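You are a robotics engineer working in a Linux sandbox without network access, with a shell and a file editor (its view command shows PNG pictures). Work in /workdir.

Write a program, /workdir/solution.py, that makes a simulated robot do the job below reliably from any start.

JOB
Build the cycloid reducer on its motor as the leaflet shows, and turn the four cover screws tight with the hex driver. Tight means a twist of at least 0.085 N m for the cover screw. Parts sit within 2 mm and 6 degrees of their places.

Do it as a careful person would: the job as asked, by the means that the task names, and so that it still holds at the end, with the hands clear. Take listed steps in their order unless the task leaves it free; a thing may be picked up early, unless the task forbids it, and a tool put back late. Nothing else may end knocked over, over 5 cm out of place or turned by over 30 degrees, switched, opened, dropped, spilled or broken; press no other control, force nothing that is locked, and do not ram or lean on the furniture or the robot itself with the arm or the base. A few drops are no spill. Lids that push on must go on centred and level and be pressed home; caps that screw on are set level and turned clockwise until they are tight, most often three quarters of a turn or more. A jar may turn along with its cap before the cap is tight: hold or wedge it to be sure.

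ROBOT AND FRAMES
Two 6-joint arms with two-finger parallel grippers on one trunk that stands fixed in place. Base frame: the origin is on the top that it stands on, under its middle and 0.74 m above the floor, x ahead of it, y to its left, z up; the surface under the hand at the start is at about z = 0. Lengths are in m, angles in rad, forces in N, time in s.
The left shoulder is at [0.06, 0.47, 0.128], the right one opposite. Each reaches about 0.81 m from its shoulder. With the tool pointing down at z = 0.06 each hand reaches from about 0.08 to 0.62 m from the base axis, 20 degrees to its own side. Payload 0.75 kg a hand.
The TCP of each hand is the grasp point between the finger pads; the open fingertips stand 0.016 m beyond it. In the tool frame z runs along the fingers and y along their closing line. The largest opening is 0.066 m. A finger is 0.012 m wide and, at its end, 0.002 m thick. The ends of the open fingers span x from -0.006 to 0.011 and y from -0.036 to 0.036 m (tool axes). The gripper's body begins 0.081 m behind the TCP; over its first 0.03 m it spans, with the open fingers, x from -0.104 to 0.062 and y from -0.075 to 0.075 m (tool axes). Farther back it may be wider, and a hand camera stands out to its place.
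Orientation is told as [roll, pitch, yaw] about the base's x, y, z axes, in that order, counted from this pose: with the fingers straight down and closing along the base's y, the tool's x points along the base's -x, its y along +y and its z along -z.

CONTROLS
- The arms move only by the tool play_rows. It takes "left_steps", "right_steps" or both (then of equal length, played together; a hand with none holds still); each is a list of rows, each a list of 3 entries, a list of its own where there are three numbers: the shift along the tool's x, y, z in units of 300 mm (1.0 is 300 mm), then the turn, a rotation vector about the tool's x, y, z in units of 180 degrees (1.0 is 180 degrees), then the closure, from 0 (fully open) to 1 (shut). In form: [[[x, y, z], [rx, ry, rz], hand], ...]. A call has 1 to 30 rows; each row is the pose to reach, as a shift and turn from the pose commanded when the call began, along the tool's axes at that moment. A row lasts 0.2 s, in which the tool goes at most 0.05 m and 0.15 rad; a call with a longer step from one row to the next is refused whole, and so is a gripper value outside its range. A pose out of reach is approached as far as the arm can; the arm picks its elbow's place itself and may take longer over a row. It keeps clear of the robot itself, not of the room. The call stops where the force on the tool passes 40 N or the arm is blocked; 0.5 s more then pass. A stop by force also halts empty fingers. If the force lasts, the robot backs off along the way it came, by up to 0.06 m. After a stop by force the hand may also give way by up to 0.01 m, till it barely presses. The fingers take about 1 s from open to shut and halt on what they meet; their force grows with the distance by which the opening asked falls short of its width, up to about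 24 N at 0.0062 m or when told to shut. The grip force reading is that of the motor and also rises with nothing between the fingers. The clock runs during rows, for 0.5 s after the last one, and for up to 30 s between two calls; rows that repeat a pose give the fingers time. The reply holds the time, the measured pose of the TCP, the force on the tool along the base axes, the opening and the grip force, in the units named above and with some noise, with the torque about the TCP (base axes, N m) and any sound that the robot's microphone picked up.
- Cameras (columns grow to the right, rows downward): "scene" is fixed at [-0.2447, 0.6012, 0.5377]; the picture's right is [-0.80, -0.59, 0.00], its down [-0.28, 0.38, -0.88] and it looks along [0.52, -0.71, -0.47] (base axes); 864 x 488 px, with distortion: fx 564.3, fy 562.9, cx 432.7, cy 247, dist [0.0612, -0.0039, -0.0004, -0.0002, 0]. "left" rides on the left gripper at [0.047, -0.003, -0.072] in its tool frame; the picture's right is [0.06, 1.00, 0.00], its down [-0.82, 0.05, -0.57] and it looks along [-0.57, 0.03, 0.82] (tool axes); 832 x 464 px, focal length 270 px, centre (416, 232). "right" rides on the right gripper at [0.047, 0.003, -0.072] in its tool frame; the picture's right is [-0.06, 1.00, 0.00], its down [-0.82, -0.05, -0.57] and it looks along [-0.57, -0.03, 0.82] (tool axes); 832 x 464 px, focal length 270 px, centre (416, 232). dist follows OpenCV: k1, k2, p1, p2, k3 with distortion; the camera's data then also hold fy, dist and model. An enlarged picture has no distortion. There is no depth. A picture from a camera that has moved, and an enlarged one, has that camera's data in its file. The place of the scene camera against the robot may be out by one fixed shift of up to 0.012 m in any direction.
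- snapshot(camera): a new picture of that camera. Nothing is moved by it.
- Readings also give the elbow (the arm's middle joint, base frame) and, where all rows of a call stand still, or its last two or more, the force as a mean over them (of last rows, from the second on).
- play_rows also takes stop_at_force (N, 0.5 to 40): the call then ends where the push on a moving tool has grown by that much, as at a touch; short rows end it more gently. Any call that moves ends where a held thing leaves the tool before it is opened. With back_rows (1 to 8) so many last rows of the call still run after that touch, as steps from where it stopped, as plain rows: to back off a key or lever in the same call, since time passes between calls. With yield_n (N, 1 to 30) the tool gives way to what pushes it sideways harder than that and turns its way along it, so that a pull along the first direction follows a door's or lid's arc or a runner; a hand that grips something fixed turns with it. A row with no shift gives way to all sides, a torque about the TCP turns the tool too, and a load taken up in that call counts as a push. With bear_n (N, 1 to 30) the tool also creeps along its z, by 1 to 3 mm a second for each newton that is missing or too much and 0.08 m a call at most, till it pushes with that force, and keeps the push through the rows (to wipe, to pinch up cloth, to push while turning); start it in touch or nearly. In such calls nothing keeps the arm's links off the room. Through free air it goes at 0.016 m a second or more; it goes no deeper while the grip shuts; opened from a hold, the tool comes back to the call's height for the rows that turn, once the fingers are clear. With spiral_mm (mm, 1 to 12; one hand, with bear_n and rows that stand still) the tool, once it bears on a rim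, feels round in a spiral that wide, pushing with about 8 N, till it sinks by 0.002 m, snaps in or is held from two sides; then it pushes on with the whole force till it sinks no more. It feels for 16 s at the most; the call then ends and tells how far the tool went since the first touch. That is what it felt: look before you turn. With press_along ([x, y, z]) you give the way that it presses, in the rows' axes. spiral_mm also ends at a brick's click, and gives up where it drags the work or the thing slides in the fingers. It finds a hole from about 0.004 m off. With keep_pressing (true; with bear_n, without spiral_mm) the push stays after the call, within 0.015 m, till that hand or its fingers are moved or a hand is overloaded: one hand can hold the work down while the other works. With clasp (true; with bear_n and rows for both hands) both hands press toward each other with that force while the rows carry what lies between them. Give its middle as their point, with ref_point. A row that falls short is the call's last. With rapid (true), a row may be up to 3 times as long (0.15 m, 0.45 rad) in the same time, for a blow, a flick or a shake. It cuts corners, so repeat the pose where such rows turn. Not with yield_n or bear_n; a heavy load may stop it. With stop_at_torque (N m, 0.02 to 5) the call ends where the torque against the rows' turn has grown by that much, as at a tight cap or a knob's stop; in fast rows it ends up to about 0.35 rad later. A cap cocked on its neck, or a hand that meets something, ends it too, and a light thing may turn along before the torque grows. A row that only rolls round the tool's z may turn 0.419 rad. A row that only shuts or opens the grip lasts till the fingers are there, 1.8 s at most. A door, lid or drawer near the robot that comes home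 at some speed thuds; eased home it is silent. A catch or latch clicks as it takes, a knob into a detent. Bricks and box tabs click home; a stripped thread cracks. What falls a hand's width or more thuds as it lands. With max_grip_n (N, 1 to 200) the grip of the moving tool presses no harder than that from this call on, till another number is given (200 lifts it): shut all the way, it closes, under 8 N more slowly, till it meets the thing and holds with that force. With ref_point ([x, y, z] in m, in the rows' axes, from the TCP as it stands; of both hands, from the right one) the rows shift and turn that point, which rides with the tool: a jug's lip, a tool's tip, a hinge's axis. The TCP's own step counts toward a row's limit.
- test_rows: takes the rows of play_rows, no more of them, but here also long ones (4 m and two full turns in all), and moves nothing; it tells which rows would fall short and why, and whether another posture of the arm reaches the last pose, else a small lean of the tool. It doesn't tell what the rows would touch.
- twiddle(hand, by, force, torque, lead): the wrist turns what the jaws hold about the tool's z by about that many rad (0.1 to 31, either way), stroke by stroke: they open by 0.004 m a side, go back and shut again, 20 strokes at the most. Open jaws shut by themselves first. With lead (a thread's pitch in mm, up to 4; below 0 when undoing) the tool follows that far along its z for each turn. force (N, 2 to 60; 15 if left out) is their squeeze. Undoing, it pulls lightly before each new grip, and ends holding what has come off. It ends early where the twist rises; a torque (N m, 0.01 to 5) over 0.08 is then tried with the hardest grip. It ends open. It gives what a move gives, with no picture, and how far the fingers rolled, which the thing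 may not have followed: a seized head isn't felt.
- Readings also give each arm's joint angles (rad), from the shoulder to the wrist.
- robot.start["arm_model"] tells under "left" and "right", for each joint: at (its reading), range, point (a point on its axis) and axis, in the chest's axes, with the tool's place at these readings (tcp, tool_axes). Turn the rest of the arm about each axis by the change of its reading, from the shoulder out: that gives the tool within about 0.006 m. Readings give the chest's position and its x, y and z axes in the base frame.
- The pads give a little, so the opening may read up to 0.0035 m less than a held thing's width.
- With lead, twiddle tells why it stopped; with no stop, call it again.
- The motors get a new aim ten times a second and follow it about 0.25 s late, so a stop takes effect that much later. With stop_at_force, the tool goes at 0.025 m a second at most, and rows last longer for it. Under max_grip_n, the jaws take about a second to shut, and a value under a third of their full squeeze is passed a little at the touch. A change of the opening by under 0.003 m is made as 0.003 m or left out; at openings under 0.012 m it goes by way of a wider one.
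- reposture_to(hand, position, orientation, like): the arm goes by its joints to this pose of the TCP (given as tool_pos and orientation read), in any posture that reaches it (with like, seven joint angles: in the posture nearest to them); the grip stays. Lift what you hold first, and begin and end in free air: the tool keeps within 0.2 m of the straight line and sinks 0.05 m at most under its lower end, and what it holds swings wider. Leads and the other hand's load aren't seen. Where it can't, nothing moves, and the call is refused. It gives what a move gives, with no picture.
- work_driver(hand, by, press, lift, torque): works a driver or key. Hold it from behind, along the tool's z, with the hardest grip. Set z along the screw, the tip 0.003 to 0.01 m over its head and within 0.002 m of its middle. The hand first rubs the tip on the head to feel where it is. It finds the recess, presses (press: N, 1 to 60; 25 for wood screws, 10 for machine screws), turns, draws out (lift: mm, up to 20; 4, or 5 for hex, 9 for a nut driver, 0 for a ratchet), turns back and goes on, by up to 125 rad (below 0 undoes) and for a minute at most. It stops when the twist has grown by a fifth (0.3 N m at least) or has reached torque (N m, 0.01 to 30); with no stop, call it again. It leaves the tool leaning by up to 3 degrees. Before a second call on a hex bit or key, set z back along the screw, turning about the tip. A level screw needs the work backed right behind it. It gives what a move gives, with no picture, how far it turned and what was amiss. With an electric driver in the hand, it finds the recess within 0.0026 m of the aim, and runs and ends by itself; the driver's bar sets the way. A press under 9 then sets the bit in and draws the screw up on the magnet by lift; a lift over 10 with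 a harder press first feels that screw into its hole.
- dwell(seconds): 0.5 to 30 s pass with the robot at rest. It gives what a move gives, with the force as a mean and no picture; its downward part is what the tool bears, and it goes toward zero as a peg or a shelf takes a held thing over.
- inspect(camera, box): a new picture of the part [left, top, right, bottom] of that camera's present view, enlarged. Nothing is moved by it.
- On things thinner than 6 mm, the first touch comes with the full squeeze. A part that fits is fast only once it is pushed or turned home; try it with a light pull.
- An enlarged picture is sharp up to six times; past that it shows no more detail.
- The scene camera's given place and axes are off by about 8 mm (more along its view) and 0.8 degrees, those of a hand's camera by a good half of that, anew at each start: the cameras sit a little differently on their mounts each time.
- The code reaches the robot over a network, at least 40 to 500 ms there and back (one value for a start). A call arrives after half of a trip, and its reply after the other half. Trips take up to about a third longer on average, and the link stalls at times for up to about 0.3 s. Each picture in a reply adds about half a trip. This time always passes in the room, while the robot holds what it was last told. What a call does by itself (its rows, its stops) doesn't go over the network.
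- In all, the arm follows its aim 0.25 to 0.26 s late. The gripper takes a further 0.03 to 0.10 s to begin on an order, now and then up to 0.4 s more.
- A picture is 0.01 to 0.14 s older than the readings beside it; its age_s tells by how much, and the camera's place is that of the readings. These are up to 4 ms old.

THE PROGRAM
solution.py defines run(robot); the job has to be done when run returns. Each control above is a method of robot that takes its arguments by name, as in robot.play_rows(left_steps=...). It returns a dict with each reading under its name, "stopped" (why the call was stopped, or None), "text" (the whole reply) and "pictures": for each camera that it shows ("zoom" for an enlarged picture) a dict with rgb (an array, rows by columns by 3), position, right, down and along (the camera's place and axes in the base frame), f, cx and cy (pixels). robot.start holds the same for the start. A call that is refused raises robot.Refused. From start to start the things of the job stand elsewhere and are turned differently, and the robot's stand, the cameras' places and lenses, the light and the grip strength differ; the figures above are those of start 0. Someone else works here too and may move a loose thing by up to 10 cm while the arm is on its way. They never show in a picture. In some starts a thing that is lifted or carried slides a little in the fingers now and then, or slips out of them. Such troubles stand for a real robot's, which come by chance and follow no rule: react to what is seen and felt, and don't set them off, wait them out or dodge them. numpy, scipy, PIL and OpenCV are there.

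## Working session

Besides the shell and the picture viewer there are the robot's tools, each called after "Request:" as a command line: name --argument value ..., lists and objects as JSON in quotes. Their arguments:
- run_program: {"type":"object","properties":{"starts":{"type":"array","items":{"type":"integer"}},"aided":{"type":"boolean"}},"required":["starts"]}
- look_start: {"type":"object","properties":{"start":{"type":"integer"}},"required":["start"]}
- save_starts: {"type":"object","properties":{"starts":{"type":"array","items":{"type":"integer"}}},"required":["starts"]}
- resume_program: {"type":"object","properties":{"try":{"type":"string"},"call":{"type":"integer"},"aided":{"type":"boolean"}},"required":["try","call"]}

Start 0 reads:
time: 0.0
left_tool_pos: [0.3106, 0.1681, 0.2811]
left_orientation: [0.012, 0.007, -0.001]
left_force: [0.8, -1.1, 0.7]
left_torque: [0.04, -0.03, -0.01]
left_grip_width: 0.066
left_gripper_force: 0.0
left_joint angles: [0.88, 0.145, 0.0, 1.21, -0.002, 1.801, 0.876]
left_elbow: [0.125, 0.3909, 0.416]
right_tool_pos: [0.3396, -0.0965, 0.2474]
right_orientation: [-0.014, 0.01, 0.003]
right_force: [1.2, -0.8, -0.3]
right_torque: [0.03, -0.02, 0.04]
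right_grip_width: 0.066
right_gripper_force: 0.0
right_joint angles: [0.927, 0.426, 0.0, 0.908, 0.002, 1.826, 0.923]
right_elbow: [0.167, -0.327, 0.3769]
chest position: [-0.0001, -0.0001, 0.128]
chest axes: [[1.0, 0.0004, 0.0], [-0.0004, 1.0, 0.0], [0.0, 0.0, 1.0]]
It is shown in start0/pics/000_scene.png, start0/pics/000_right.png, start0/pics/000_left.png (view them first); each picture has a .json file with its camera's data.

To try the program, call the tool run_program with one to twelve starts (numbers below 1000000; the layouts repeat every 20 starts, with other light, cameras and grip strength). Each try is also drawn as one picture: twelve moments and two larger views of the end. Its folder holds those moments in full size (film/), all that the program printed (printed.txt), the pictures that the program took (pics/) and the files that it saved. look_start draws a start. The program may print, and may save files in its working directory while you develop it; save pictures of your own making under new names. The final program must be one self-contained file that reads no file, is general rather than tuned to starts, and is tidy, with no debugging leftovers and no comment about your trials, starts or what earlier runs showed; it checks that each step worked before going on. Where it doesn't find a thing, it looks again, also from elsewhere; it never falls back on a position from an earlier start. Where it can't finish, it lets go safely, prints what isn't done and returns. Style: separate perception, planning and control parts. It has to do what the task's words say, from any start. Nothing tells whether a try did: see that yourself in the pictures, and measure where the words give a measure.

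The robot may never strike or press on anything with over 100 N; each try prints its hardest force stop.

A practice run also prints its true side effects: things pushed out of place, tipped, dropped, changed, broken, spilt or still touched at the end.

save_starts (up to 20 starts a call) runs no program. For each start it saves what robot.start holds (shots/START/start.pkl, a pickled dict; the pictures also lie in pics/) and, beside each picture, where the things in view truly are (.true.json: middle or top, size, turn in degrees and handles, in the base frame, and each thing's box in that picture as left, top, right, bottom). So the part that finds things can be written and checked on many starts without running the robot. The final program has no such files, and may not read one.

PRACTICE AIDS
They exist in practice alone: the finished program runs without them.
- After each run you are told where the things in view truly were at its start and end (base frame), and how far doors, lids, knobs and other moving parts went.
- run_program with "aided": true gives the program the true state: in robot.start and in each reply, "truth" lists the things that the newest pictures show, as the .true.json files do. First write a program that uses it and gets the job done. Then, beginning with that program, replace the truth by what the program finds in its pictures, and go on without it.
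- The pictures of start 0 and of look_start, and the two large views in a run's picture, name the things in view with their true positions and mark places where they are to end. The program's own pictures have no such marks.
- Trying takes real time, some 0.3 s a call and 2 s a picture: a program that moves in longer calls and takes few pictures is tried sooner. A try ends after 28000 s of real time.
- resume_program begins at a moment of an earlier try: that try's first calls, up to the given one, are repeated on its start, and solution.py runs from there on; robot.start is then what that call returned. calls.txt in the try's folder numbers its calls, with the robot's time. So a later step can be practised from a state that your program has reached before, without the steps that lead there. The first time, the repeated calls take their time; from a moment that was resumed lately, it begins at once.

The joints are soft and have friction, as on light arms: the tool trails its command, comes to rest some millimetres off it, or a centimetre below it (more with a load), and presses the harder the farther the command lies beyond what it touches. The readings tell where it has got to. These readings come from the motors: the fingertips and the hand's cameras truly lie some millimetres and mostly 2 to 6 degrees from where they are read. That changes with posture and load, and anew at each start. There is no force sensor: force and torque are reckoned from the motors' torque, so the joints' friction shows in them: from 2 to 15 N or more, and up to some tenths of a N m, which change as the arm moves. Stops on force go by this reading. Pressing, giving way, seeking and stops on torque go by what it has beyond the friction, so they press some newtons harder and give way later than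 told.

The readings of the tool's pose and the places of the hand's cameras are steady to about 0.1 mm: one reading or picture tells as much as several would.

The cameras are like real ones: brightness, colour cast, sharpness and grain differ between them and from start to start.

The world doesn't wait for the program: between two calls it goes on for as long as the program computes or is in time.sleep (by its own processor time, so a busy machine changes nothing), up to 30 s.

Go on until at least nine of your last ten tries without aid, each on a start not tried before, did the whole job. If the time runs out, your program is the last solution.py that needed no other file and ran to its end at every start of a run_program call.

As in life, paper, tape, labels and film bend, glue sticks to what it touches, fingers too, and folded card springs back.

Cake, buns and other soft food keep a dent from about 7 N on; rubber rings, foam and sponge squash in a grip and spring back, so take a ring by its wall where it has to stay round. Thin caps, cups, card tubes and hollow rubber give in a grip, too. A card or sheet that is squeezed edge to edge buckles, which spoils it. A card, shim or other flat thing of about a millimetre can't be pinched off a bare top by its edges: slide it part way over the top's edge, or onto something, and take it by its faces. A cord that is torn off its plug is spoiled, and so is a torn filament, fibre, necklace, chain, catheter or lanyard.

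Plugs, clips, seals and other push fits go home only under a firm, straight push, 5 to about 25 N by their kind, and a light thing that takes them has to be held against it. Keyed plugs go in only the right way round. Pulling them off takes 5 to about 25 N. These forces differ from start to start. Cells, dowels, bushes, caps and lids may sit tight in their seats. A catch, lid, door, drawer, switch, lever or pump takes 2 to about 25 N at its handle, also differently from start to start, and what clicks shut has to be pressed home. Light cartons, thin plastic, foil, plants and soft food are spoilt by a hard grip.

```bash
cd /workdir; ls -laR . | head -50; cat start0/pics/*.json; nproc; free -g; python3 -V; pip list 2>/dev/null
```

```text
.:
total 16
drwxr-xr-x  4 agent agent 4096 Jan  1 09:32 .
drwxr-xr-x 22 root  root  4096 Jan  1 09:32 ..
drwxr-xr-x  2 agent agent 4096 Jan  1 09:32 pics
drwxr-xr-x  3 agent agent 4096 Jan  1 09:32 start0

./pics:
total 8
drwxr-xr-x 2 agent agent 4096 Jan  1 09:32 .
drwxr-xr-x 4 agent agent 4096 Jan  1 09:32 ..

./start0:
total 12
drwxr-xr-x 3 agent agent 4096 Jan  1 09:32 .
drwxr-xr-x 4 agent agent 4096 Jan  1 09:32 ..
drwxr-xr-x 2 agent agent 4096 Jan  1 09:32 pics

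./start0/pics:
total 1700
drwxr-xr-x 2 agent agent   4096 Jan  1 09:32 .
drwxr-xr-x 3 agent agent   4096 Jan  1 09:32 ..
-rw-r--r-- 1 agent agent    197 Jan  1  1970 000_left.json
-rw-r--r-- 1 agent agent 528522 Jan  1  1970 000_left.png
-rw-r--r-- 1 agent agent    200 Jan  1  1970 000_right.json
-rw-r--r-- 1 agent agent 547267 Jan  1  1970 000_right.png
-rw-r--r-- 1 agent agent    279 Jan  1  1970 000_scene.json
-rw-r--r-- 1 agent agent 638235 Jan  1  1970 000_scene.png
{"position": [0.2629, 0.1638, 0.3525], "right": [-0.0581, 0.9983, 0.0118], "down": [0.8205, 0.041, 0.5702], "along": [0.5686, 0.0428, -0.8214], "f": 269.6, "cx": 416.0, "cy": 232.0, "age_s": 0.018}{"position": [0.2933, -0.0926, 0.3187], "right": [0.0555, 0.9983, -0.0146], "down": [0.8224, -0.0374, 0.5675], "along": [0.5661, -0.0435, -0.8232], "f": 269.6, "cx": 416.0, "cy": 232.0, "age_s": 0.02}{"position": [-0.2447, 0.6012, 0.5377], "right": [-0.8039, -0.5947, 0.0], "down": [-0.281, 0.3799, -0.8813], "along": [0.5242, -0.7085, -0.4725], "f": 564.3, "cx": 432.7, "cy": 247.0, "fy": 562.9, "dist": [0.0612, -0.0039, -0.0004, -0.0002, 0], "model": "radial", "age_s": 0.014}2
               total        used        free      shared  buff/cache   available
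Mem:               3           0           3           0           0           3
Swap:              0           0           0
Python 3.13.15
```

View /workdir/start0/pics/000_scene.png

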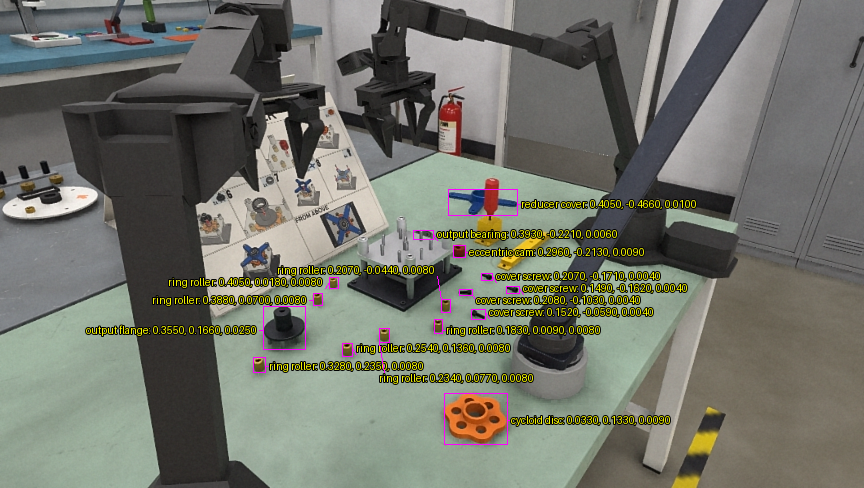

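View /workdir/start0/pics/000_right.png

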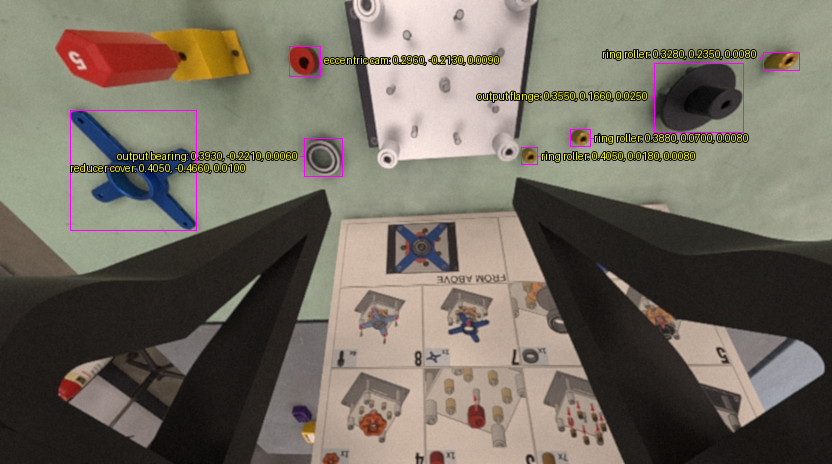

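View /workdir/start0/pics/000_left.png

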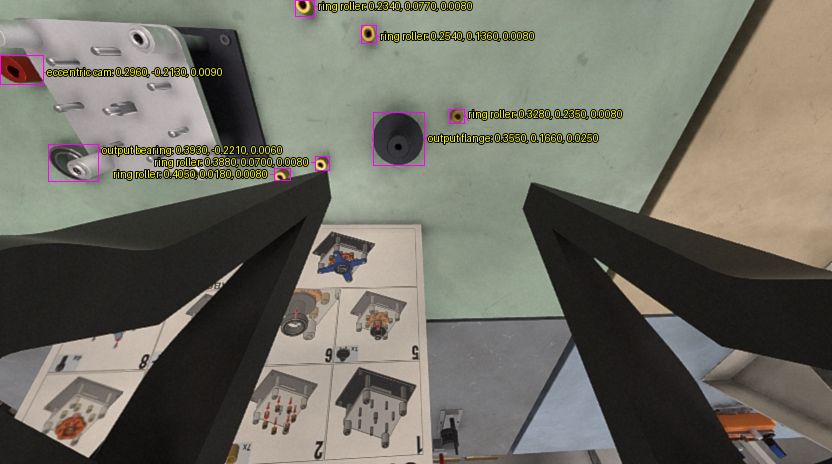

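Request:
save_starts --starts '[0,1,2,3,4,5,6,7,8,9,10,11,12,13,14,15,16,17,18,19]'

```text
shots/0: start.pkl, pics/000_scene.true.json, pics/000_right.true.json, pics/000_left.true.json
shots/1: start.pkl, pics/000_scene.true.json, pics/000_right.true.json, pics/000_left.true.json
shots/2: start.pkl, pics/000_scene.true.json, pics/000_right.true.json, pics/000_left.true.json
shots/3: start.pkl, pics/000_scene.true.json, pics/000_right.true.json, pics/000_left.true.json
shots/4: start.pkl, pics/000_scene.true.json, pics/000_right.true.json, pics/000_left.true.json
shots/5: start.pkl, pics/000_scene.true.json, pics/000_right.true.json, pics/000_left.true.json
shots/6: start.pkl, pics/000_scene.true.json, pics/000_right.true.json, pics/000_left.true.json
shots/7: start.pkl, pics/000_scene.true.json, pics/000_right.true.json, pics/000_left.true.json
shots/8: start.pkl, pics/000_scene.true.json, pics/000_right.true.json, pics/000_left.true.json
shots/9: start.pkl, pics/000_scene.true.json, pics/000_right.true.json, pics/000_left.true.json
shots/10: start.pkl, pics/000_scene.true.json, pics/000_right.true.json, pics/000_left.true.json
shots/11: start.pkl, pics/000_scene.true.json, pics/000_right.true.json, pics/000_left.true.json
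shots/12: start.pkl, pics/000_scene.true.json, pics/000_right.true.json, pics/000_left.true.json
shots/13: start.pkl, pics/000_scene.true.json, pics/000_right.true.json, pics/000_left.true.json
shots/14: start.pkl, pics/000_scene.true.json, pics/000_right.true.json, pics/000_left.true.json
shots/15: start.pkl, pics/000_scene.true.json, pics/000_right.true.json, pics/000_left.true.json
shots/16: start.pkl, pics/000_scene.true.json, pics/000_right.true.json, pics/000_left.true.json
shots/17: start.pkl, pics/000_scene.true.json, pics/000_right.true.json, pics/000_left.true.json
shots/18: start.pkl, pics/000_scene.true.json, pics/000_right.true.json, pics/000_left.true.json
shots/19: start.pkl, pics/000_scene.true.json, pics/000_right.true.json, pics/000_left.true.json
```

```bash
cd /workdir; python3 -c "import numpy, scipy, cv2, PIL; print(numpy.__version__, scipy.__version__, cv2.__version__, PIL.__version__)"; python3 -c "import matplotlib; print(matplotlib.__version__)"; python3 -c "import torch"; python3 -c "import sklearn"; python3 -c "import numba"; which gcc g++ cc
```

```text
2.3.5 1.16.1 4.12.0 12.3.0Traceback (most recent call last):
  File "<string>", line 1, in <module>
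    import matplotlib; print(matplotlib.__version__)
    ^^^^^^^^^^^^^^^^^
ModuleNotFoundError: No module named 'matplotlib'
Traceback (most recent call last):
  File "<string>", line 1, in <module>
    import torch
ModuleNotFoundError: No module named 'torch'
Traceback (most recent call last):
  File "<string>", line 1, in <module>
    import sklearn
ModuleNotFoundError: No module named 'sklearn'
Traceback (most recent call last):
  File "<string>", line 1, in <module>
    import numba
ModuleNotFoundError: No module named 'numba'
which: no gcc in (/usr/local/sbin:/usr/local/bin:/usr/sbin:/usr/bin:/sbin:/bin)
which: no g++ in (/usr/local/sbin:/usr/local/bin:/usr/sbin:/usr/bin:/sbin:/bin)
which: no cc in (/usr/local/sbin:/usr/local/bin:/usr/sbin:/usr/bin:/sbin:/bin)
```

```bash
cd /workdir; ls -R shots/0; cat shots/0/pics/000_scene.true.json; echo; python3 -c "
import pickle,pprint
s=pickle.load(open('shots/0/start.pkl','rb'))
for k,v in s.items():
    if k=='pictures':
        for c,p in v.items():
            print(c,{kk:(vv if kk!='rgb' else vv.shape) for kk,vv in p.items()})
    else:
        print(k); pprint.pprint(v,width=200)
"
```

```text
shots/0:
pics
start.pkl

shots/0/pics:
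000_left.json
000_left.png
000_left.true.json
000_right.json
000_right.png
000_right.true.json
000_scene.json
000_scene.png
000_scene.true.json
{"time_s": 0.0, "things": [{"name": "ring roller", "centre": [0.183, 0.009, 0.008], "size": [0.014, 0.013, 0.016], "yaw": -119.0, "tilt": 0, "foot_top_z": [0.0, 0.016], "box": [434, 319, 442, 333]}, {"name": "ring roller", "centre": [0.405, 0.018, 0.008], "size": [0.014, 0.013, 0.016], "yaw": -40.0, "tilt": 0, "foot_top_z": [0.0, 0.016], "box": [329, 277, 338, 288]}, {"name": "ring roller", "centre": [0.388, 0.07, 0.008], "size": [0.014, 0.013, 0.016], "yaw": -125.0, "tilt": 0, "foot_top_z": [0.0, 0.016], "box": [313, 293, 322, 305]}, {"name": "ring roller", "centre": [0.328, 0.235, 0.008], "size": [0.014, 0.013, 0.016], "yaw": -75.0, "tilt": 0, "foot_top_z": [0.0, 0.016], "box": [253, 357, 265, 372]}, {"name": "ring roller", "centre": [0.254, 0.136, 0.008], "size": [0.014, 0.013, 0.016], "yaw": -164.0, "tilt": 0, "foot_top_z": [0.0, 0.016], "box": [342, 343, 352, 356]}, {"name": "ring roller", "centre": [0.234, 0.077, 0.008], "size": [0.014, 0.013, 0.016], "yaw": -177.0, "tilt": 0, "foot_top_z": [0.0, 0.016], "box": [379, 328, 389, 342]}, {"name": "ring roller", "centre": [0.207, -0.044, 0.008], "size": [0.014, 0.013, 0.016], "yaw": 114.0, "tilt": 0, "foot_top_z": [0.0, 0.016], "box": [441, 299, 450, 312]}, {"name": "eccentric cam", "centre": [0.296, -0.213, 0.009], "size": [0.024, 0.024, 0.017], "yaw": -127.0, "tilt": 0, "foot_top_z": [0.0, 0.017], "box": [453, 245, 465, 257]}, {"name": "cycloid disc", "centre": [0.033, 0.133, 0.009], "size": [0.072, 0.079, 0.017], "yaw": 170.0, "tilt": 0, "foot_top_z": [0.0, 0.017], "box": [444, 393, 507, 444]}, {"name": "output flange", "centre": [0.355, 0.166, 0.025], "size": [0.06, 0.06, 0.05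], "yaw": -78.0, "tilt": 0, "foot_top_z": [0.0, 0.05], "box": [263, 306, 305, 349]}, {"name": "output bearing", "centre": [0.393, -0.221, 0.006], "size": [0.042, 0.042, 0.012], "yaw": 142.0, "tilt": 0, "foot_top_z": [0.0, 0.012], "box": [413, 230, 433, 239]}, {"name": "reducer cover", "centre": [0.405, -0.466, 0.01], "size": [0.125, 0.125, 0.02], "yaw": 152.0, "tilt": 0, "foot_top_z": [0.0, 0.02], "box": [448, 189, 517, 215]}, {"name": "cover screw", "centre": [0.208, -0.103, 0.004], "size": [0.01, 0.01, 0.022], "yaw": 89.0, "tilt": 81, "foot_top_z": [-0.004, 0.012], "box": [459, 289, 472, 295]}, {"name": "cover screw", "centre": [0.207, -0.171, 0.004], "size": [0.01, 0.01, 0.022], "yaw": -77.0, "tilt": 81, "foot_top_z": [-0.004, 0.012], "box": [481, 273, 492, 280]}, {"name": "cover screw", "centre": [0.149, -0.162, 0.004], "size": [0.01, 0.01, 0.022], "yaw": -70.0, "tilt": 81, "foot_top_z": [-0.004, 0.012], "box": [506, 286, 519, 293]}, {"name": "cover screw", "centre": [0.152, -0.059, 0.004], "size": [0.01, 0.01, 0.022], "yaw": -171.0, "tilt": 81, "foot_top_z": [-0.003, 0.011], "box": [471, 309, 485, 319]}]}
stopped
None
text
('time: 0.0\n'
 'left_tool_pos: [0.3106, 0.1681, 0.2811]\n'
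 'left_orientation: [0.012, 0.007, -0.001]\n'
 'left_force: [0.8, -1.1, 0.7]\n'
 'left_torque: [0.04, -0.03, -0.01]\n'
 'left_grip_width: 0.066\n'
 'left_gripper_force: 0.0\n'
 'left_joint angles: [0.88, 0.145, 0.0, 1.21, -0.002, 1.801, 0.876]\n'
 'left_elbow: [0.125, 0.3909, 0.416]\n'
 'right_tool_pos: [0.3396, -0.0965, 0.2474]\n'
 'right_orientation: [-0.014, 0.01, 0.003]\n'
 'right_force: [1.2, -0.8, -0.3]\n'
 'right_torque: [0.03, -0.02, 0.04]\n'
 'right_grip_width: 0.066\n'
 'right_gripper_force: 0.0\n'
 'right_joint angles: [0.927, 0.426, 0.0, 0.908, 0.002, 1.826, 0.923]\n'
 'right_elbow: [0.167, -0.327, 0.3769]\n'
 'chest position: [-0.0001, -0.0001, 0.128]\n'
 'chest axes: [[1.0, 0.0004, 0.0], [-0.0004, 1.0, 0.0], [0.0, 0.0, 1.0]]')
time
0.0
left_tool_pos
[0.3106, 0.1681, 0.2811]
left_orientation
[0.012, 0.007, -0.001]
left_force
[0.8, -1.1, 0.7]
left_torque
[0.04, -0.03, -0.01]
left_grip_width
0.066
left_gripper_force
0.0
left_joint angles
[0.88, 0.145, 0.0, 1.21, -0.002, 1.801, 0.876]
left_elbow
[0.125, 0.3909, 0.416]
right_tool_pos
[0.3396, -0.0965, 0.2474]
right_orientation
[-0.014, 0.01, 0.003]
right_force
[1.2, -0.8, -0.3]
right_torque
[0.03, -0.02, 0.04]
right_grip_width
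0.066
right_gripper_force
0.0
right_joint angles
[0.927, 0.426, 0.0, 0.908, 0.002, 1.826, 0.923]
right_elbow
[0.167, -0.327, 0.3769]
chest position
[-0.0001, -0.0001, 0.128]
chest axes
[[1.0, 0.0004, 0.0], [-0.0004, 1.0, 0.0], [0.0, 0.0, 1.0]]
scene {'position': array([-0.2447,  0.6012,  0.5377]), 'right': array([-0.8039, -0.5947,  0.    ]), 'down': array([-0.281 ,  0.3799, -0.8813]), 'along': array([ 0.5242, -0.7085, -0.4725]), 'f': 564.3, 'cx': 432.7, 'cy': 247.0, 'fy': 562.9, 'dist': array([ 0.0612, -0.0039, -0.0004, -0.0002,  0.    ]), 'model': 'radial', 'age_s': 0.014, 'rgb': (488, 864, 3)}
right {'position': array([ 0.2933, -0.0926,  0.3187]), 'right': array([ 0.0555,  0.9983, -0.0146]), 'down': array([ 0.8224, -0.0374,  0.5675]), 'along': array([ 0.5661, -0.0435, -0.8232]), 'f': 269.6, 'cx': 416.0, 'cy': 232.0, 'age_s': 0.02, 'rgb': (464, 832, 3)}
left {'position': array([0.2629, 0.1638, 0.3525]), 'right': array([-0.0581,  0.9983,  0.0118]), 'down': array([0.8205, 0.041 , 0.5702]), 'along': array([ 0.5686,  0.0428, -0.8214]), 'f': 269.6, 'cx': 416.0, 'cy': 232.0, 'age_s': 0.018, 'rgb': (464, 832, 3)}
arm_model
{'left': {'at': [0.8793, 0.14521, 0.0, 1.20882, -0.00087, 1.80188, 0.87563],
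          'axis': [[0.0, 0.0, -1.0], [0.7703, 0.6377, 0.0], [0.0, 0.0, 0.0], [0.7703, 0.6377, 0.0], [-0.6228, 0.7522, -0.2151], [0.7701, 0.6379, 0.0009], [0.0085, -0.0117, 0.9999]],
          'point': [[0.06, 0.47, -0.048], [0.06, 0.47, 0.0], [0.06, 0.47, 0.0], [0.1253, 0.3912, 0.2883], [0.2498, 0.2407, 0.3313], [0.3121, 0.1655, 0.3528], [0.3112, 0.1667, 0.2481]],
          'range': [[-3.05433, 3.05433], [-1.81514, 1.22173], [0.0, 0.0], [0.03491, 3.10669], [-3.05433, 3.05433], [-1.8326, 2.19911], [-3.05433, 3.05433]],
          'slides': [False, False, False, False, False, False, False],
          'tcp': [0.3105, 0.1678, 0.1531],
          'tool_axes': [[-1.0, 0.0026, 0.0077], [0.0027, 0.9999, 0.0116], [-0.0077, 0.0117, -0.9999]]},
 'right': {'at': [0.92747, 0.42586, 0.0, 0.90792, 0.00105, 1.82579, 0.92328],
           'axis': [[0.0, 0.0, 1.0], [-0.8001, 0.5999, 0.0], [0.0, 0.0, 0.0], [-0.8001, 0.5999, 0.0], [0.5831, 0.7777, 0.2348], [-0.8002, 0.5997, 0.0011], [-0.0116, -0.0137, -0.9998]],
           'point': [[0.06, -0.47, -0.048], [0.06, -0.47, 0.0], [0.06, -0.47, 0.0], [0.1669, -0.3274, 0.2486], [0.2835, -0.1719, 0.2956], [0.3418, -0.0941, 0.3191], [0.3406, -0.0956, 0.2143]],
           'range': [[-3.05433, 3.05433], [-1.81514, 1.22173], [0.0, 0.0], [0.03491, 3.10669], [-3.05433, 3.05433], [-1.8326, 2.19911], [-3.05433, 3.05433]],
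           'slides': [False, False, False, False, False, False, False],
           'tcp': [0.3396, -0.0969, 0.1194],
           'tool_axes': [[-0.9999, -0.0036, 0.0108], [-0.0037, 0.9999, -0.0136], [-0.0108, -0.0137, -0.9998]]}}
```

```bash
cd /workdir; mkdir -p v; cat > montage.py <<'E'
import sys,cv2,numpy as np
def montage(files,out,cols=2,scale=1.0):
    ims=[cv2.imread(f) if isinstance(f,str) else f for f in files]
    h=max(i.shape[0] for i in ims); w=max(i.shape[1] for i in ims)
    rows=(len(ims)+cols-1)//cols
    M=np.zeros((rows*h,cols*w,3),np.uint8)
    for k,i in enumerate(ims):
        M[k//cols*h:k//cols*h+i.shape[0],k%cols*w:k%cols*w+i.shape[1]]=i
    if scale!=1: M=cv2.resize(M,None,fx=scale,fy=scale,interpolation=cv2.INTER_AREA if scale<1 else cv2.INTER_CUBIC)
    cv2.imwrite(out,M)
if __name__=='__main__':
    montage(sys.argv[4:],sys.argv[1],int(sys.argv[2]),float(sys.argv[3]))
E
python3 montage.py v/a.png 2 1 shots/{1,2,3,4,5,6}/pics/000_scene.png
python3 - <<'E'
import json
for s in range(20):
    T={}
    d=json.load(open(f'/workdir/shots/{s}/pics/000_scene.true.json'))
    print(s, ' '.join(f"{t['name'].split()[-1][:4]}({t['centre'][0]:.2f},{t['centre'][1]:.2f})" for t in d['things']))
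E
```

```text
0 roll(0.18,0.01) roll(0.41,0.02) roll(0.39,0.07) roll(0.33,0.23) roll(0.25,0.14) roll(0.23,0.08) roll(0.21,-0.04) cam(0.30,-0.21) disc(0.03,0.13) flan(0.35,0.17) bear(0.39,-0.22) cove(0.41,-0.47) scre(0.21,-0.10) scre(0.21,-0.17) scre(0.15,-0.16) scre(0.15,-0.06)
1 roll(0.11,0.34) roll(0.30,0.20) roll(0.12,0.12) roll(0.17,0.15) roll(0.39,0.18) roll(0.28,-0.04) roll(0.39,0.30) cam(0.13,0.07) disc(0.04,0.20) flan(0.22,0.36) bear(0.35,-0.18) cove(0.37,-0.31) scre(0.09,-0.04) scre(0.20,-0.08) scre(0.17,-0.22) scre(0.38,0.04)
2 roll(0.33,0.36) roll(0.42,0.23) roll(0.32,0.12) roll(0.26,-0.05) roll(0.38,-0.23) roll(0.27,-0.13) roll(0.37,0.28) cam(0.31,0.20) disc(0.13,0.08) flan(0.43,0.14) bear(0.46,-0.15) cove(0.39,-0.39) scre(0.48,-0.20) scre(0.23,-0.06) scre(0.39,-0.15) scre(0.19,-0.13)
3 roll(0.42,0.41) roll(0.22,-0.02) roll(0.36,0.21) roll(0.16,0.26) roll(0.41,0.34) roll(0.16,0.22) roll(0.25,0.26) cam(0.23,0.21) disc(0.04,0.14) flan(0.48,0.35) bear(0.35,-0.14) cove(0.31,-0.34) scre(0.12,-0.28) scre(0.07,0.06) scre(0.20,-0.12) scre(0.13,-0.20)
4 roll(0.19,0.11) roll(0.41,0.10) roll(0.30,0.12) roll(0.35,0.14) roll(0.35,0.09) roll(0.11,0.24) roll(0.13,0.02) cam(0.24,-0.10) disc(0.26,0.28) flan(0.44,0.33) bear(0.13,-0.21) cove(0.32,-0.41) scre(0.09,-0.34) scre(0.14,-0.03) scre(0.40,-0.32) scre(0.29,-0.32)
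5 roll(0.32,0.23) roll(0.16,0.03) roll(0.41,0.28) roll(0.09,0.27) roll(0.53,0.30) roll(0.37,-0.17) roll(0.19,0.23) cam(0.47,-0.11) disc(0.31,0.15) flan(0.42,0.12) bear(0.40,-0.26) cove(0.51,-0.45) scre(0.16,-0.08) scre(0.42,-0.17) scre(0.26,0.06) scre(0.24,-0.10)
6 roll(0.41,-0.14) roll(0.42,0.01) roll(0.24,0.18) roll(0.24,0.37) roll(0.40,0.23) roll(0.19,0.07) roll(0.10,0.30) cam(0.29,0.14) disc(0.39,0.13) flan(0.13,-0.04) bear(0.40,-0.21) cove(0.26,-0.46) scre(0.27,-0.18) scre(0.20,-0.05) scre(0.54,-0.27) scre(0.40,-0.31)
7 roll(0.29,0.20) roll(0.10,0.03) roll(0.25,0.28) roll(0.25,0.16) roll(0.20,-0.04) roll(0.40,0.15) roll(0.22,0.20) cam(0.17,0.30) disc(0.36,0.27) flan(0.18,0.12) bear(0.40,-0.10) cove(0.37,-0.41) scre(0.34,-0.15) scre(0.14,-0.05) scre(0.45,-0.19) scre(0.26,-0.11)
8 roll(0.39,0.07) roll(0.27,0.35) roll(0.08,-0.09) roll(0.21,0.35) roll(0.02,0.08) roll(0.31,0.13) cam(0.14,-0.02) disc(0.34,0.25) flan(0.24,0.13) cove(0.40,-0.37) scre(0.38,0.04) scre(0.07,-0.32) scre(0.39,-0.12) scre(0.12,-0.13) driv(0.23,-0.26) leaf(0.53,-0.01)
9 roll(0.63,0.22) roll(0.24,0.25) roll(0.27,0.29) roll(0.30,0.15) roll(0.37,0.14) roll(0.33,0.11) roll(0.20,0.16) cam(0.41,-0.17) disc(0.44,0.24) flan(0.31,0.23) cove(0.38,-0.38) scre(0.20,0.08) scre(0.14,0.01) scre(0.17,-0.38) scre(0.26,-0.03) driv(0.34,-0.26)
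10 roll(0.26,0.07) roll(0.19,0.03) roll(0.14,0.12) roll(0.44,0.01) roll(0.55,0.19) roll(0.03,0.19) roll(0.08,-0.01) cam(0.15,0.02) disc(0.29,0.16) flan(0.40,0.10) bear(0.18,-0.11) cove(0.41,-0.41) scre(0.45,-0.16) scre(0.31,-0.44) scre(0.35,-0.25) scre(0.36,-0.20)
11 roll(0.47,0.27) roll(0.45,0.04) roll(0.24,0.37) roll(0.45,0.19) roll(0.28,0.25) roll(0.32,0.13) roll(0.30,0.17) cam(0.44,-0.01) disc(0.45,0.34) flan(0.39,0.22) bear(0.42,0.14) cove(0.30,-0.35) scre(0.22,-0.06) scre(0.04,-0.13) scre(0.37,-0.10) driv(0.28,-0.20)
12 roll(0.29,0.00) roll(0.48,-0.02) roll(0.23,-0.05) roll(0.30,0.14) roll(0.28,0.22) roll(0.54,0.22) cam(0.25,0.09) disc(0.41,0.28) flan(0.41,0.14) bear(0.21,0.01) cove(0.45,-0.40) scre(0.16,-0.36) scre(0.35,0.08) scre(0.13,-0.01) scre(0.40,-0.15) driv(0.34,-0.26)
13 roll(0.23,0.21) roll(0.08,0.11) roll(0.18,0.05) roll(0.12,0.27) roll(0.10,0.08) roll(0.15,0.10) roll(0.45,0.08) cam(0.28,0.13) disc(0.21,0.33) flan(0.36,0.21) bear(0.44,-0.08) cove(0.47,-0.34) scre(0.34,-0.29) scre(0.11,0.01) scre(0.33,-0.15) scre(0.10,-0.04)
14 roll(0.34,0.12) roll(0.34,0.19) roll(0.25,0.19) roll(0.30,0.05) roll(0.21,-0.16) roll(0.20,0.17) roll(0.08,0.11) cam(0.43,-0.10) disc(0.30,0.34) flan(0.10,0.22) bear(0.42,-0.31) cove(0.44,-0.43) scre(0.24,-0.20) scre(0.36,-0.25) scre(0.00,-0.19) scre(0.17,-0.18)
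15 roll(0.32,0.11) roll(0.35,-0.14) roll(0.17,-0.08) roll(0.21,0.32) roll(0.10,-0.02) roll(0.39,0.07) roll(0.37,0.02) cam(0.12,0.17) disc(0.21,0.21) flan(0.21,0.11) cove(0.36,-0.41) scre(0.27,0.14) scre(0.30,-0.15) scre(0.32,-0.28) driv(0.23,-0.26) leaf(0.53,0.01)
16 roll(0.30,0.29) roll(0.27,0.40) roll(0.25,0.44) roll(0.46,0.22) roll(0.21,0.47) roll(0.39,0.19) roll(0.17,0.08) cam(0.31,0.23) disc(0.41,0.30) flan(0.42,-0.07) bear(0.15,-0.20) cove(0.37,-0.29) scre(0.39,-0.18) scre(0.49,0.17) scre(0.44,-0.15) driv(0.34,-0.15)
17 roll(0.37,-0.02) roll(0.15,0.17) roll(0.07,0.06) roll(0.41,0.37) roll(0.40,-0.06) roll(0.19,0.31) roll(0.14,0.24) cam(0.25,0.24) disc(0.23,0.41) flan(0.10,-0.05) bear(0.34,-0.11) cove(0.40,-0.32) scre(0.18,-0.03) scre(0.14,0.06) scre(0.11,-0.30) scre(0.27,-0.29)
18 roll(0.43,-0.13) roll(0.21,-0.03) roll(0.43,0.16) roll(0.27,0.08) roll(0.13,0.33) roll(0.14,0.12) roll(0.19,0.24) cam(0.09,0.19) disc(0.32,0.34) flan(0.35,0.18) bear(0.40,0.09) cove(0.40,-0.42) scre(0.22,-0.08) scre(0.23,0.07) scre(0.25,-0.17) scre(0.45,-0.26)
19 roll(0.45,0.03) roll(0.17,0.31) roll(0.27,0.10) roll(0.34,0.35) roll(0.44,0.13) roll(0.41,0.02) roll(0.22,0.03) cam(0.23,0.24) disc(0.50,0.34) flan(0.36,0.15) bear(0.44,-0.07) cove(0.41,-0.37) scre(0.47,-0.18) scre(0.24,-0.43) scre(0.36,-0.20) scre(0.19,-0.14)
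```

View /workdir/v/a.png

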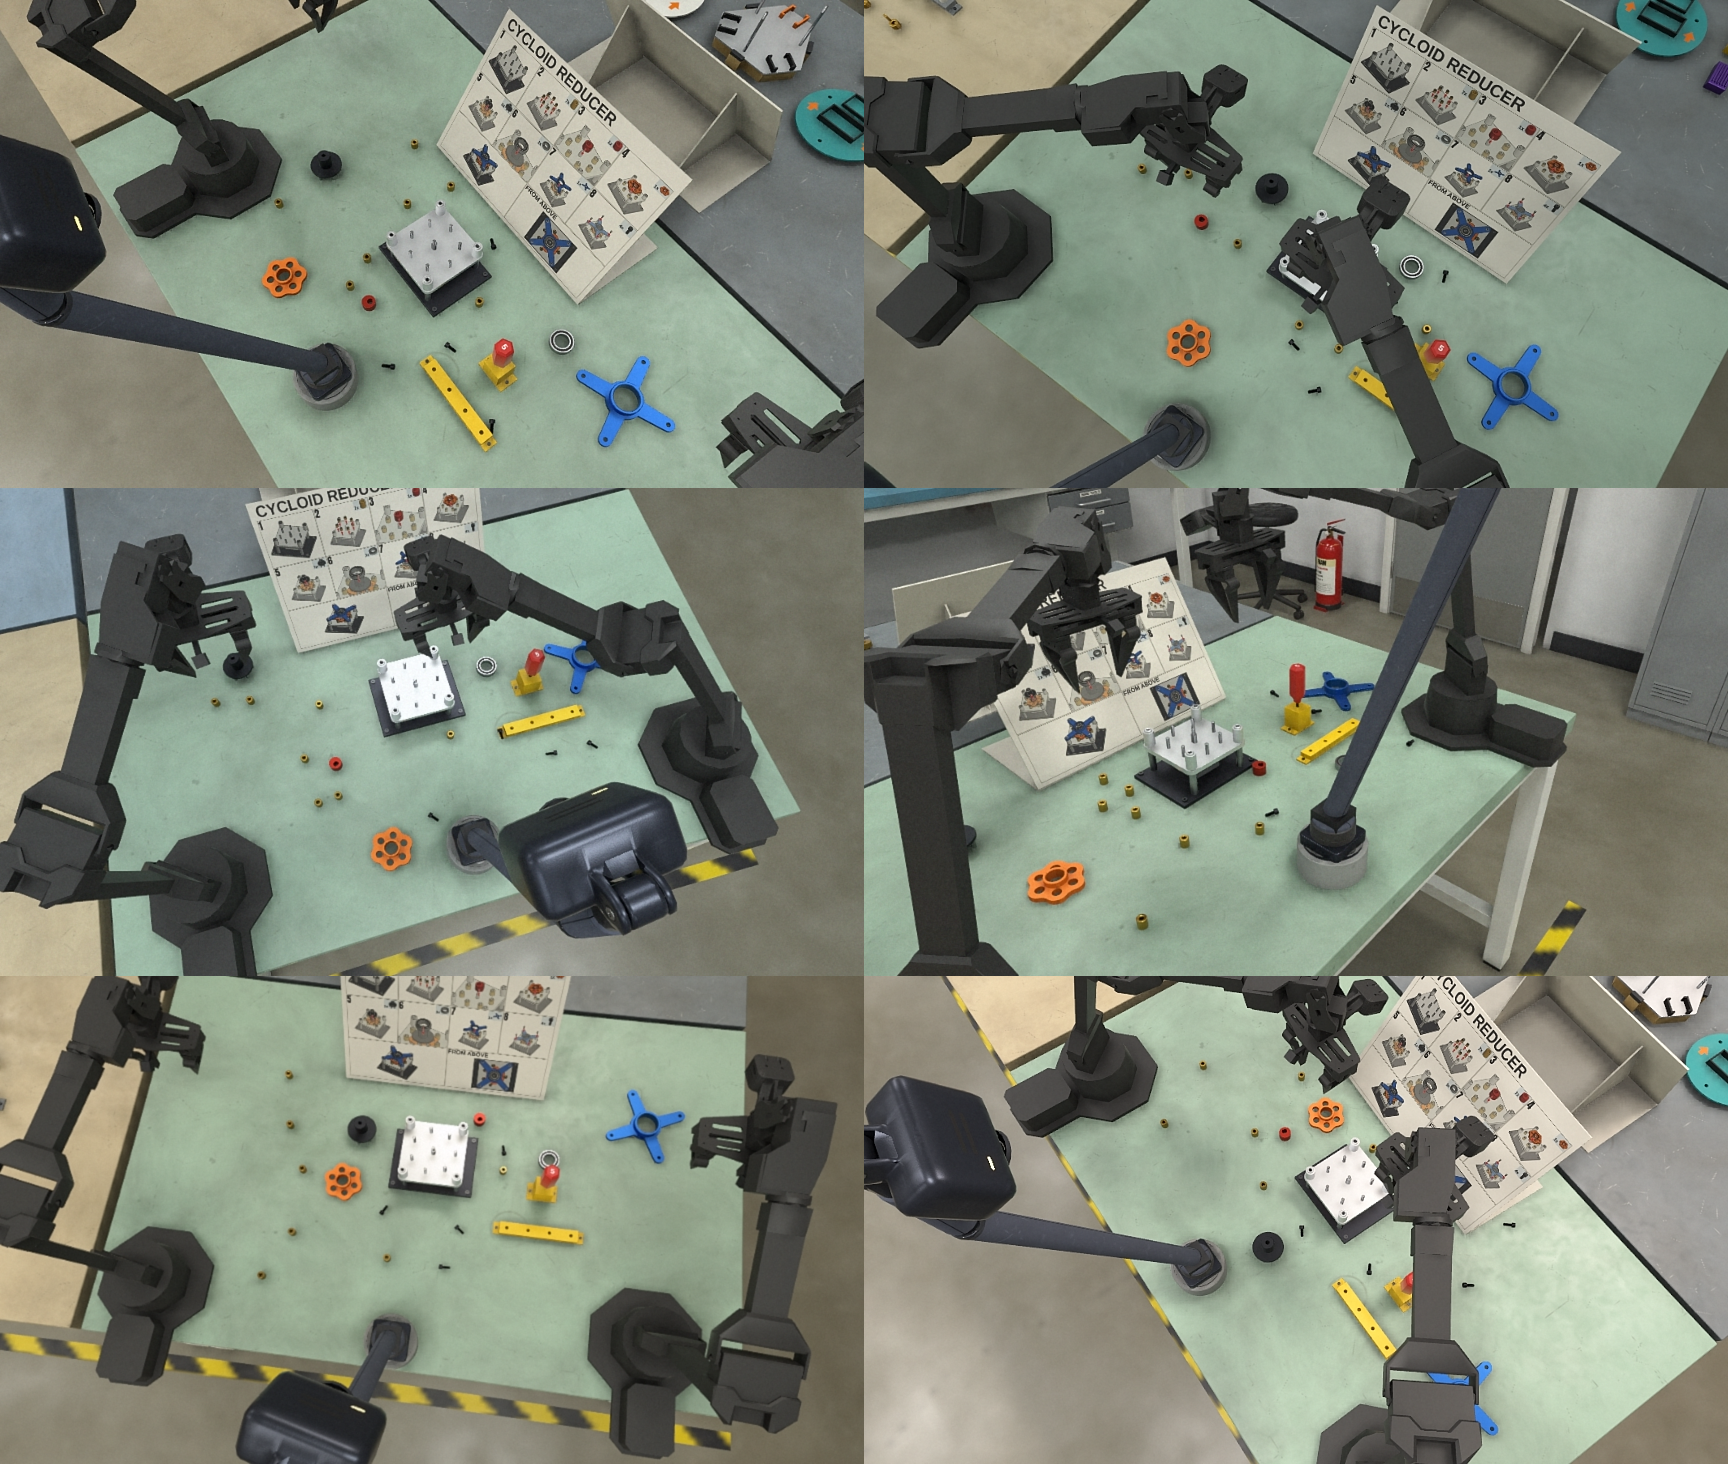

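```bash
cd /workdir; python3 montage.py v/a.png 2 1 shots/{7,8,9,10,11,12}/pics/000_scene.png;  python3 montage.py v/b.png 2 1 shots/{13,14,15,16,17,18,19}/pics/000_scene.png
python3 - <<'E'
import json,pickle
import numpy as np
for s in range(20):
    st=pickle.load(open(f'/workdir/shots/{s}/start.pkl','rb'))
    p=st['pictures']['scene']
    print(s,p['position'],p['f'],p['rgb'].shape,p.get('dist'),p.get('model'),st['left_tool_pos'],st['right_tool_pos'],st['left_orientation'],st['right_orientation'],st['pictures']['left']['f'],st['pictures']['right']['f'],st['chest position'],st['arm_model']['left']['point'][0])
names=set()
for s in range(20):
  for c in ('scene','left','right'):
    d=json.load(open(f'/workdir/shots/{s}/pics/000_{c}.true.json'))
    for t in d['things']:
        if t['name'] not in names:
            names.add(t['name']); print(s,t)
E
```

```text
0 [-0.2447  0.6012  0.5377] 564.3 (488, 864, 3) [ 0.0612 -0.0039 -0.0004 -0.0002  0.    ] radial [0.3106, 0.1681, 0.2811] [0.3396, -0.0965, 0.2474] [0.012, 0.007, -0.001] [-0.014, 0.01, 0.003] 269.6 269.6 [-0.0001, -0.0001, 0.128] [0.06, 0.47, -0.048]
1 [-0.0394 -0.3357  1.0652] 649.9 (488, 864, 3) [ 0.0612 -0.0039 -0.0004 -0.0002  0.    ] radial [0.2893, 0.4356, 0.3009] [0.3006, -0.4697, 0.3248] [0.005, 0.012, 0.002] [0.0, 0.01, 0.0] 269.6 269.6 [0.0, 0.0, 0.1279] [0.06, 0.47, -0.048]
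2 [ 0.0544 -0.1651  1.0952] 649.9 (488, 864, 3) [ 0.0612 -0.0039 -0.0004 -0.0002  0.    ] radial [0.3085, 0.1727, 0.2487] [0.2727, -0.0938, 0.2873] [0.012, 0.009, -0.003] [-0.012, 0.009, 0.005] 269.6 269.6 [0.0, 0.0003, 0.1279] [0.06, 0.47, -0.048]
3 [-0.1514  0.1071  1.048 ] 564.8 (488, 864, 3) [ 0.0612 -0.0039 -0.0004 -0.0002  0.    ] radial [0.2908, 0.3014, 0.3539] [0.2876, -0.0264, 0.2471] [0.007, 0.009, -0.002] [-0.016, 0.009, 0.004] 269.6 269.6 [0.0001, 0.0, 0.1281] [0.06, 0.47, -0.048]
4 [-0.406   0.5521  0.6461] 649.9 (488, 864, 3) [ 0.0612 -0.0039 -0.0004 -0.0002  0.    ] radial [0.3273, 0.1312, 0.248] [0.2649, -0.1147, 0.2878] [0.014, 0.01, -0.005] [-0.014, 0.007, 0.004] 269.6 269.6 [-0.0001, -0.0, 0.1282] [0.06, 0.47, -0.048]
5 [-0.0777 -0.1058  1.2113] 617.7 (488, 864, 3) [ 0.0612 -0.0039 -0.0004 -0.0002  0.    ] radial [0.4002, 0.4127, 0.2492] [0.3008, -0.4703, 0.3251] [0.005, 0.014, 0.0] [-0.003, 0.01, 0.002] 269.6 269.6 [0.0, -0.0001, 0.1282] [0.06, 0.47, -0.048]
6 [-0.0116 -0.32    1.0886] 589.9 (488, 864, 3) [ 0.0612 -0.0039 -0.0004 -0.0002  0.    ] radial [0.3347, 0.1108, 0.2478] [0.313, -0.1627, 0.2484] [0.014, 0.009, -0.005] [-0.012, 0.01, 0.003] 269.6 269.6 [0.0, 0.0, 0.128] [0.06, 0.47, -0.048]
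7 [-0.0745 -0.0787  1.083 ] 649.9 (488, 864, 3) [ 0.0612 -0.0039 -0.0004 -0.0002  0.    ] radial [0.3037, 0.1806, 0.2905] [0.2872, -0.0275, 0.2469] [0.01, 0.009, -0.004] [-0.016, 0.009, 0.005] 269.6 269.6 [-0.0, 0.0001, 0.1281] [0.06, 0.47, -0.048]
8 [-0.033   0.8133  0.4935] 649.9 (488, 864, 3) [ 0.0612 -0.0039 -0.0004 -0.0002  0.    ] radial [0.2929, 0.1988, 0.2786] [0.2833, -0.0569, 0.2756] [0.012, 0.009, -0.001] [-0.014, 0.009, 0.006] 269.6 269.6 [0.0001, -0.0, 0.1281] [0.06, 0.47, -0.048]
9 [ 0.055  -0.6094  0.8548] 467.8 (488, 864, 3) [ 0.0612 -0.0039 -0.0004 -0.0002  0.    ] radial [0.411, 0.3605, 0.2491] [0.3498, -0.0527, 0.2471] [0.005, 0.012, -0.002] [-0.014, 0.009, 0.004] 269.6 269.6 [-0.0, -0.0001, 0.128] [0.06, 0.47, -0.048]
10 [-0.0475 -0.0754  1.0308] 649.9 (488, 864, 3) [ 0.0612 -0.0039 -0.0004 -0.0002  0.    ] radial [0.3399, 0.0927, 0.2476] [0.3185, -0.1508, 0.2493] [0.013, 0.012, -0.007] [-0.007, 0.01, 0.005] 269.6 269.6 [0.0, -0.0002, 0.128] [0.06, 0.47, -0.048]
11 [0.0055 0.8602 0.4216] 649.9 (488, 864, 3) [ 0.0612 -0.0039 -0.0004 -0.0002  0.    ] radial [0.2994, 0.188, 0.2856] [0.334, -0.1127, 0.2475] [0.011, 0.009, -0.003] [-0.014, 0.01, 0.003] 269.6 269.6 [-0.0001, 0.0002, 0.128] [0.06, 0.47, -0.048]
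12 [-0.0586 -0.0095  1.1567] 594.2 (488, 864, 3) [ 0.0612 -0.0039 -0.0004 -0.0002  0.    ] radial [0.2955, 0.1936, 0.2972] [0.3328, -0.1174, 0.2478] [0.011, 0.01, -0.002] [-0.012, 0.01, 0.007] 269.6 269.6 [-0.0002, -0.0, 0.1281] [0.06, 0.47, -0.048]
13 [ 0.0075 -0.2978  1.1188] 647.7 (488, 864, 3) [ 0.0612 -0.0039 -0.0004 -0.0002  0.    ] radial [0.3037, 0.18, 0.2491] [0.2837, -0.0551, 0.2767] [0.01, 0.009, -0.005] [-0.016, 0.007, 0.005] 269.6 269.6 [0.0, -0.0001, 0.1279] [0.06, 0.47, -0.048]
14 [-0.0494 -0.2982  1.1552] 649.9 (488, 864, 3) [ 0.0612 -0.0039 -0.0004 -0.0002  0.    ] radial [0.3158, 0.1562, 0.2486] [0.3326, -0.1172, 0.2482] [0.011, 0.011, -0.004] [-0.011, 0.009, 0.005] 269.6 269.6 [-0.0001, 0.0, 0.1279] [0.06, 0.47, -0.048]
15 [0.0833 0.8026 0.4851] 649.9 (488, 864, 3) [ 0.0612 -0.0039 -0.0004 -0.0002  0.    ] radial [0.3521, 0.2256, 0.2487] [0.2818, -0.0622, 0.2808] [0.01, 0.01, -0.003] [-0.012, 0.007, 0.005] 269.6 269.6 [0.0001, -0.0002, 0.1278] [0.06, 0.47, -0.048]
16 [-0.0898  0.826   0.4908] 623.7 (488, 864, 3) [ 0.0612 -0.0039 -0.0004 -0.0002  0.    ] radial [0.3482, 0.2303, 0.2495] [0.343, -0.0839, 0.2472] [0.009, 0.011, -0.003] [-0.014, 0.01, 0.005] 269.6 269.6 [0.0001, 0.0, 0.1279] [0.06, 0.47, -0.048]
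17 [-0.0358  0.0606  1.1626] 649.9 (488, 864, 3) [ 0.0612 -0.0039 -0.0004 -0.0002  0.    ] radial [0.345, 0.2357, 0.2491] [0.2809, -0.067, 0.2802] [0.009, 0.011, -0.004] [-0.014, 0.009, 0.006] 269.6 269.6 [0.0, -0.0001, 0.1279] [0.06, 0.47, -0.048]
18 [-0.1528 -0.5267  0.9511] 649.9 (488, 864, 3) [ 0.0612 -0.0039 -0.0004 -0.0002  0.    ] radial [0.3342, 0.1123, 0.2479] [0.3365, -0.1055, 0.248] [0.014, 0.01, -0.004] [-0.012, 0.01, 0.005] 269.6 269.6 [0.0001, 0.0002, 0.1279] [0.06, 0.47, -0.048]
19 [-0.2394 -0.8851  0.9684] 649.9 (488, 864, 3) [ 0.0612 -0.0039 -0.0004 -0.0002  0.    ] radial [0.3031, 0.1823, 0.2866] [0.2806, -0.0675, 0.2715] [0.014, 0.009, -0.003] [-0.014, 0.009, 0.005] 269.6 269.6 [-0.0001, 0.0001, 0.128] [0.06, 0.47, -0.048]
0 {'name': 'ring roller', 'centre': [0.183, 0.009, 0.008], 'size': [0.014, 0.013, 0.016], 'yaw': -119.0, 'tilt': 0, 'foot_top_z': [0.0, 0.016], 'box': [434, 319, 442, 333]}
0 {'name': 'eccentric cam', 'centre': [0.296, -0.213, 0.009], 'size': [0.024, 0.024, 0.017], 'yaw': -127.0, 'tilt': 0, 'foot_top_z': [0.0, 0.017], 'box': [453, 245, 465, 257]}
0 {'name': 'cycloid disc', 'centre': [0.033, 0.133, 0.009], 'size': [0.072, 0.079, 0.017], 'yaw': 170.0, 'tilt': 0, 'foot_top_z': [0.0, 0.017], 'box': [444, 393, 507, 444]}
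0 {'name': 'output flange', 'centre': [0.355, 0.166, 0.025], 'size': [0.06, 0.06, 0.05], 'yaw': -78.0, 'tilt': 0, 'foot_top_z': [0.0, 0.05], 'box': [263, 306, 305, 349]}
0 {'name': 'output bearing', 'centre': [0.393, -0.221, 0.006], 'size': [0.042, 0.042, 0.012], 'yaw': 142.0, 'tilt': 0, 'foot_top_z': [0.0, 0.012], 'box': [413, 230, 433, 239]}
0 {'name': 'reducer cover', 'centre': [0.405, -0.466, 0.01], 'size': [0.125, 0.125, 0.02], 'yaw': 152.0, 'tilt': 0, 'foot_top_z': [0.0, 0.02], 'box': [448, 189, 517, 215]}
0 {'name': 'cover screw', 'centre': [0.208, -0.103, 0.004], 'size': [0.01, 0.01, 0.022], 'yaw': 89.0, 'tilt': 81, 'foot_top_z': [-0.004, 0.012], 'box': [459, 289, 472, 295]}
8 {'name': 'stubby hex driver', 'centre': [0.235, -0.255, 0.067], 'size': [0.027, 0.031, 0.126], 'yaw': -90.0, 'tilt': 0, 'foot_top_z': [0.004, 0.13]}
8 {'name': 'leaflet', 'centre': [0.532, -0.011, 0.133], 'size': [0.42, 0.193, 0.265], 'yaw': -90.0, 'tilt': 0, 'foot_top_z': [0.0, 0.265], 'box': [103, 78, 366, 348]}
```

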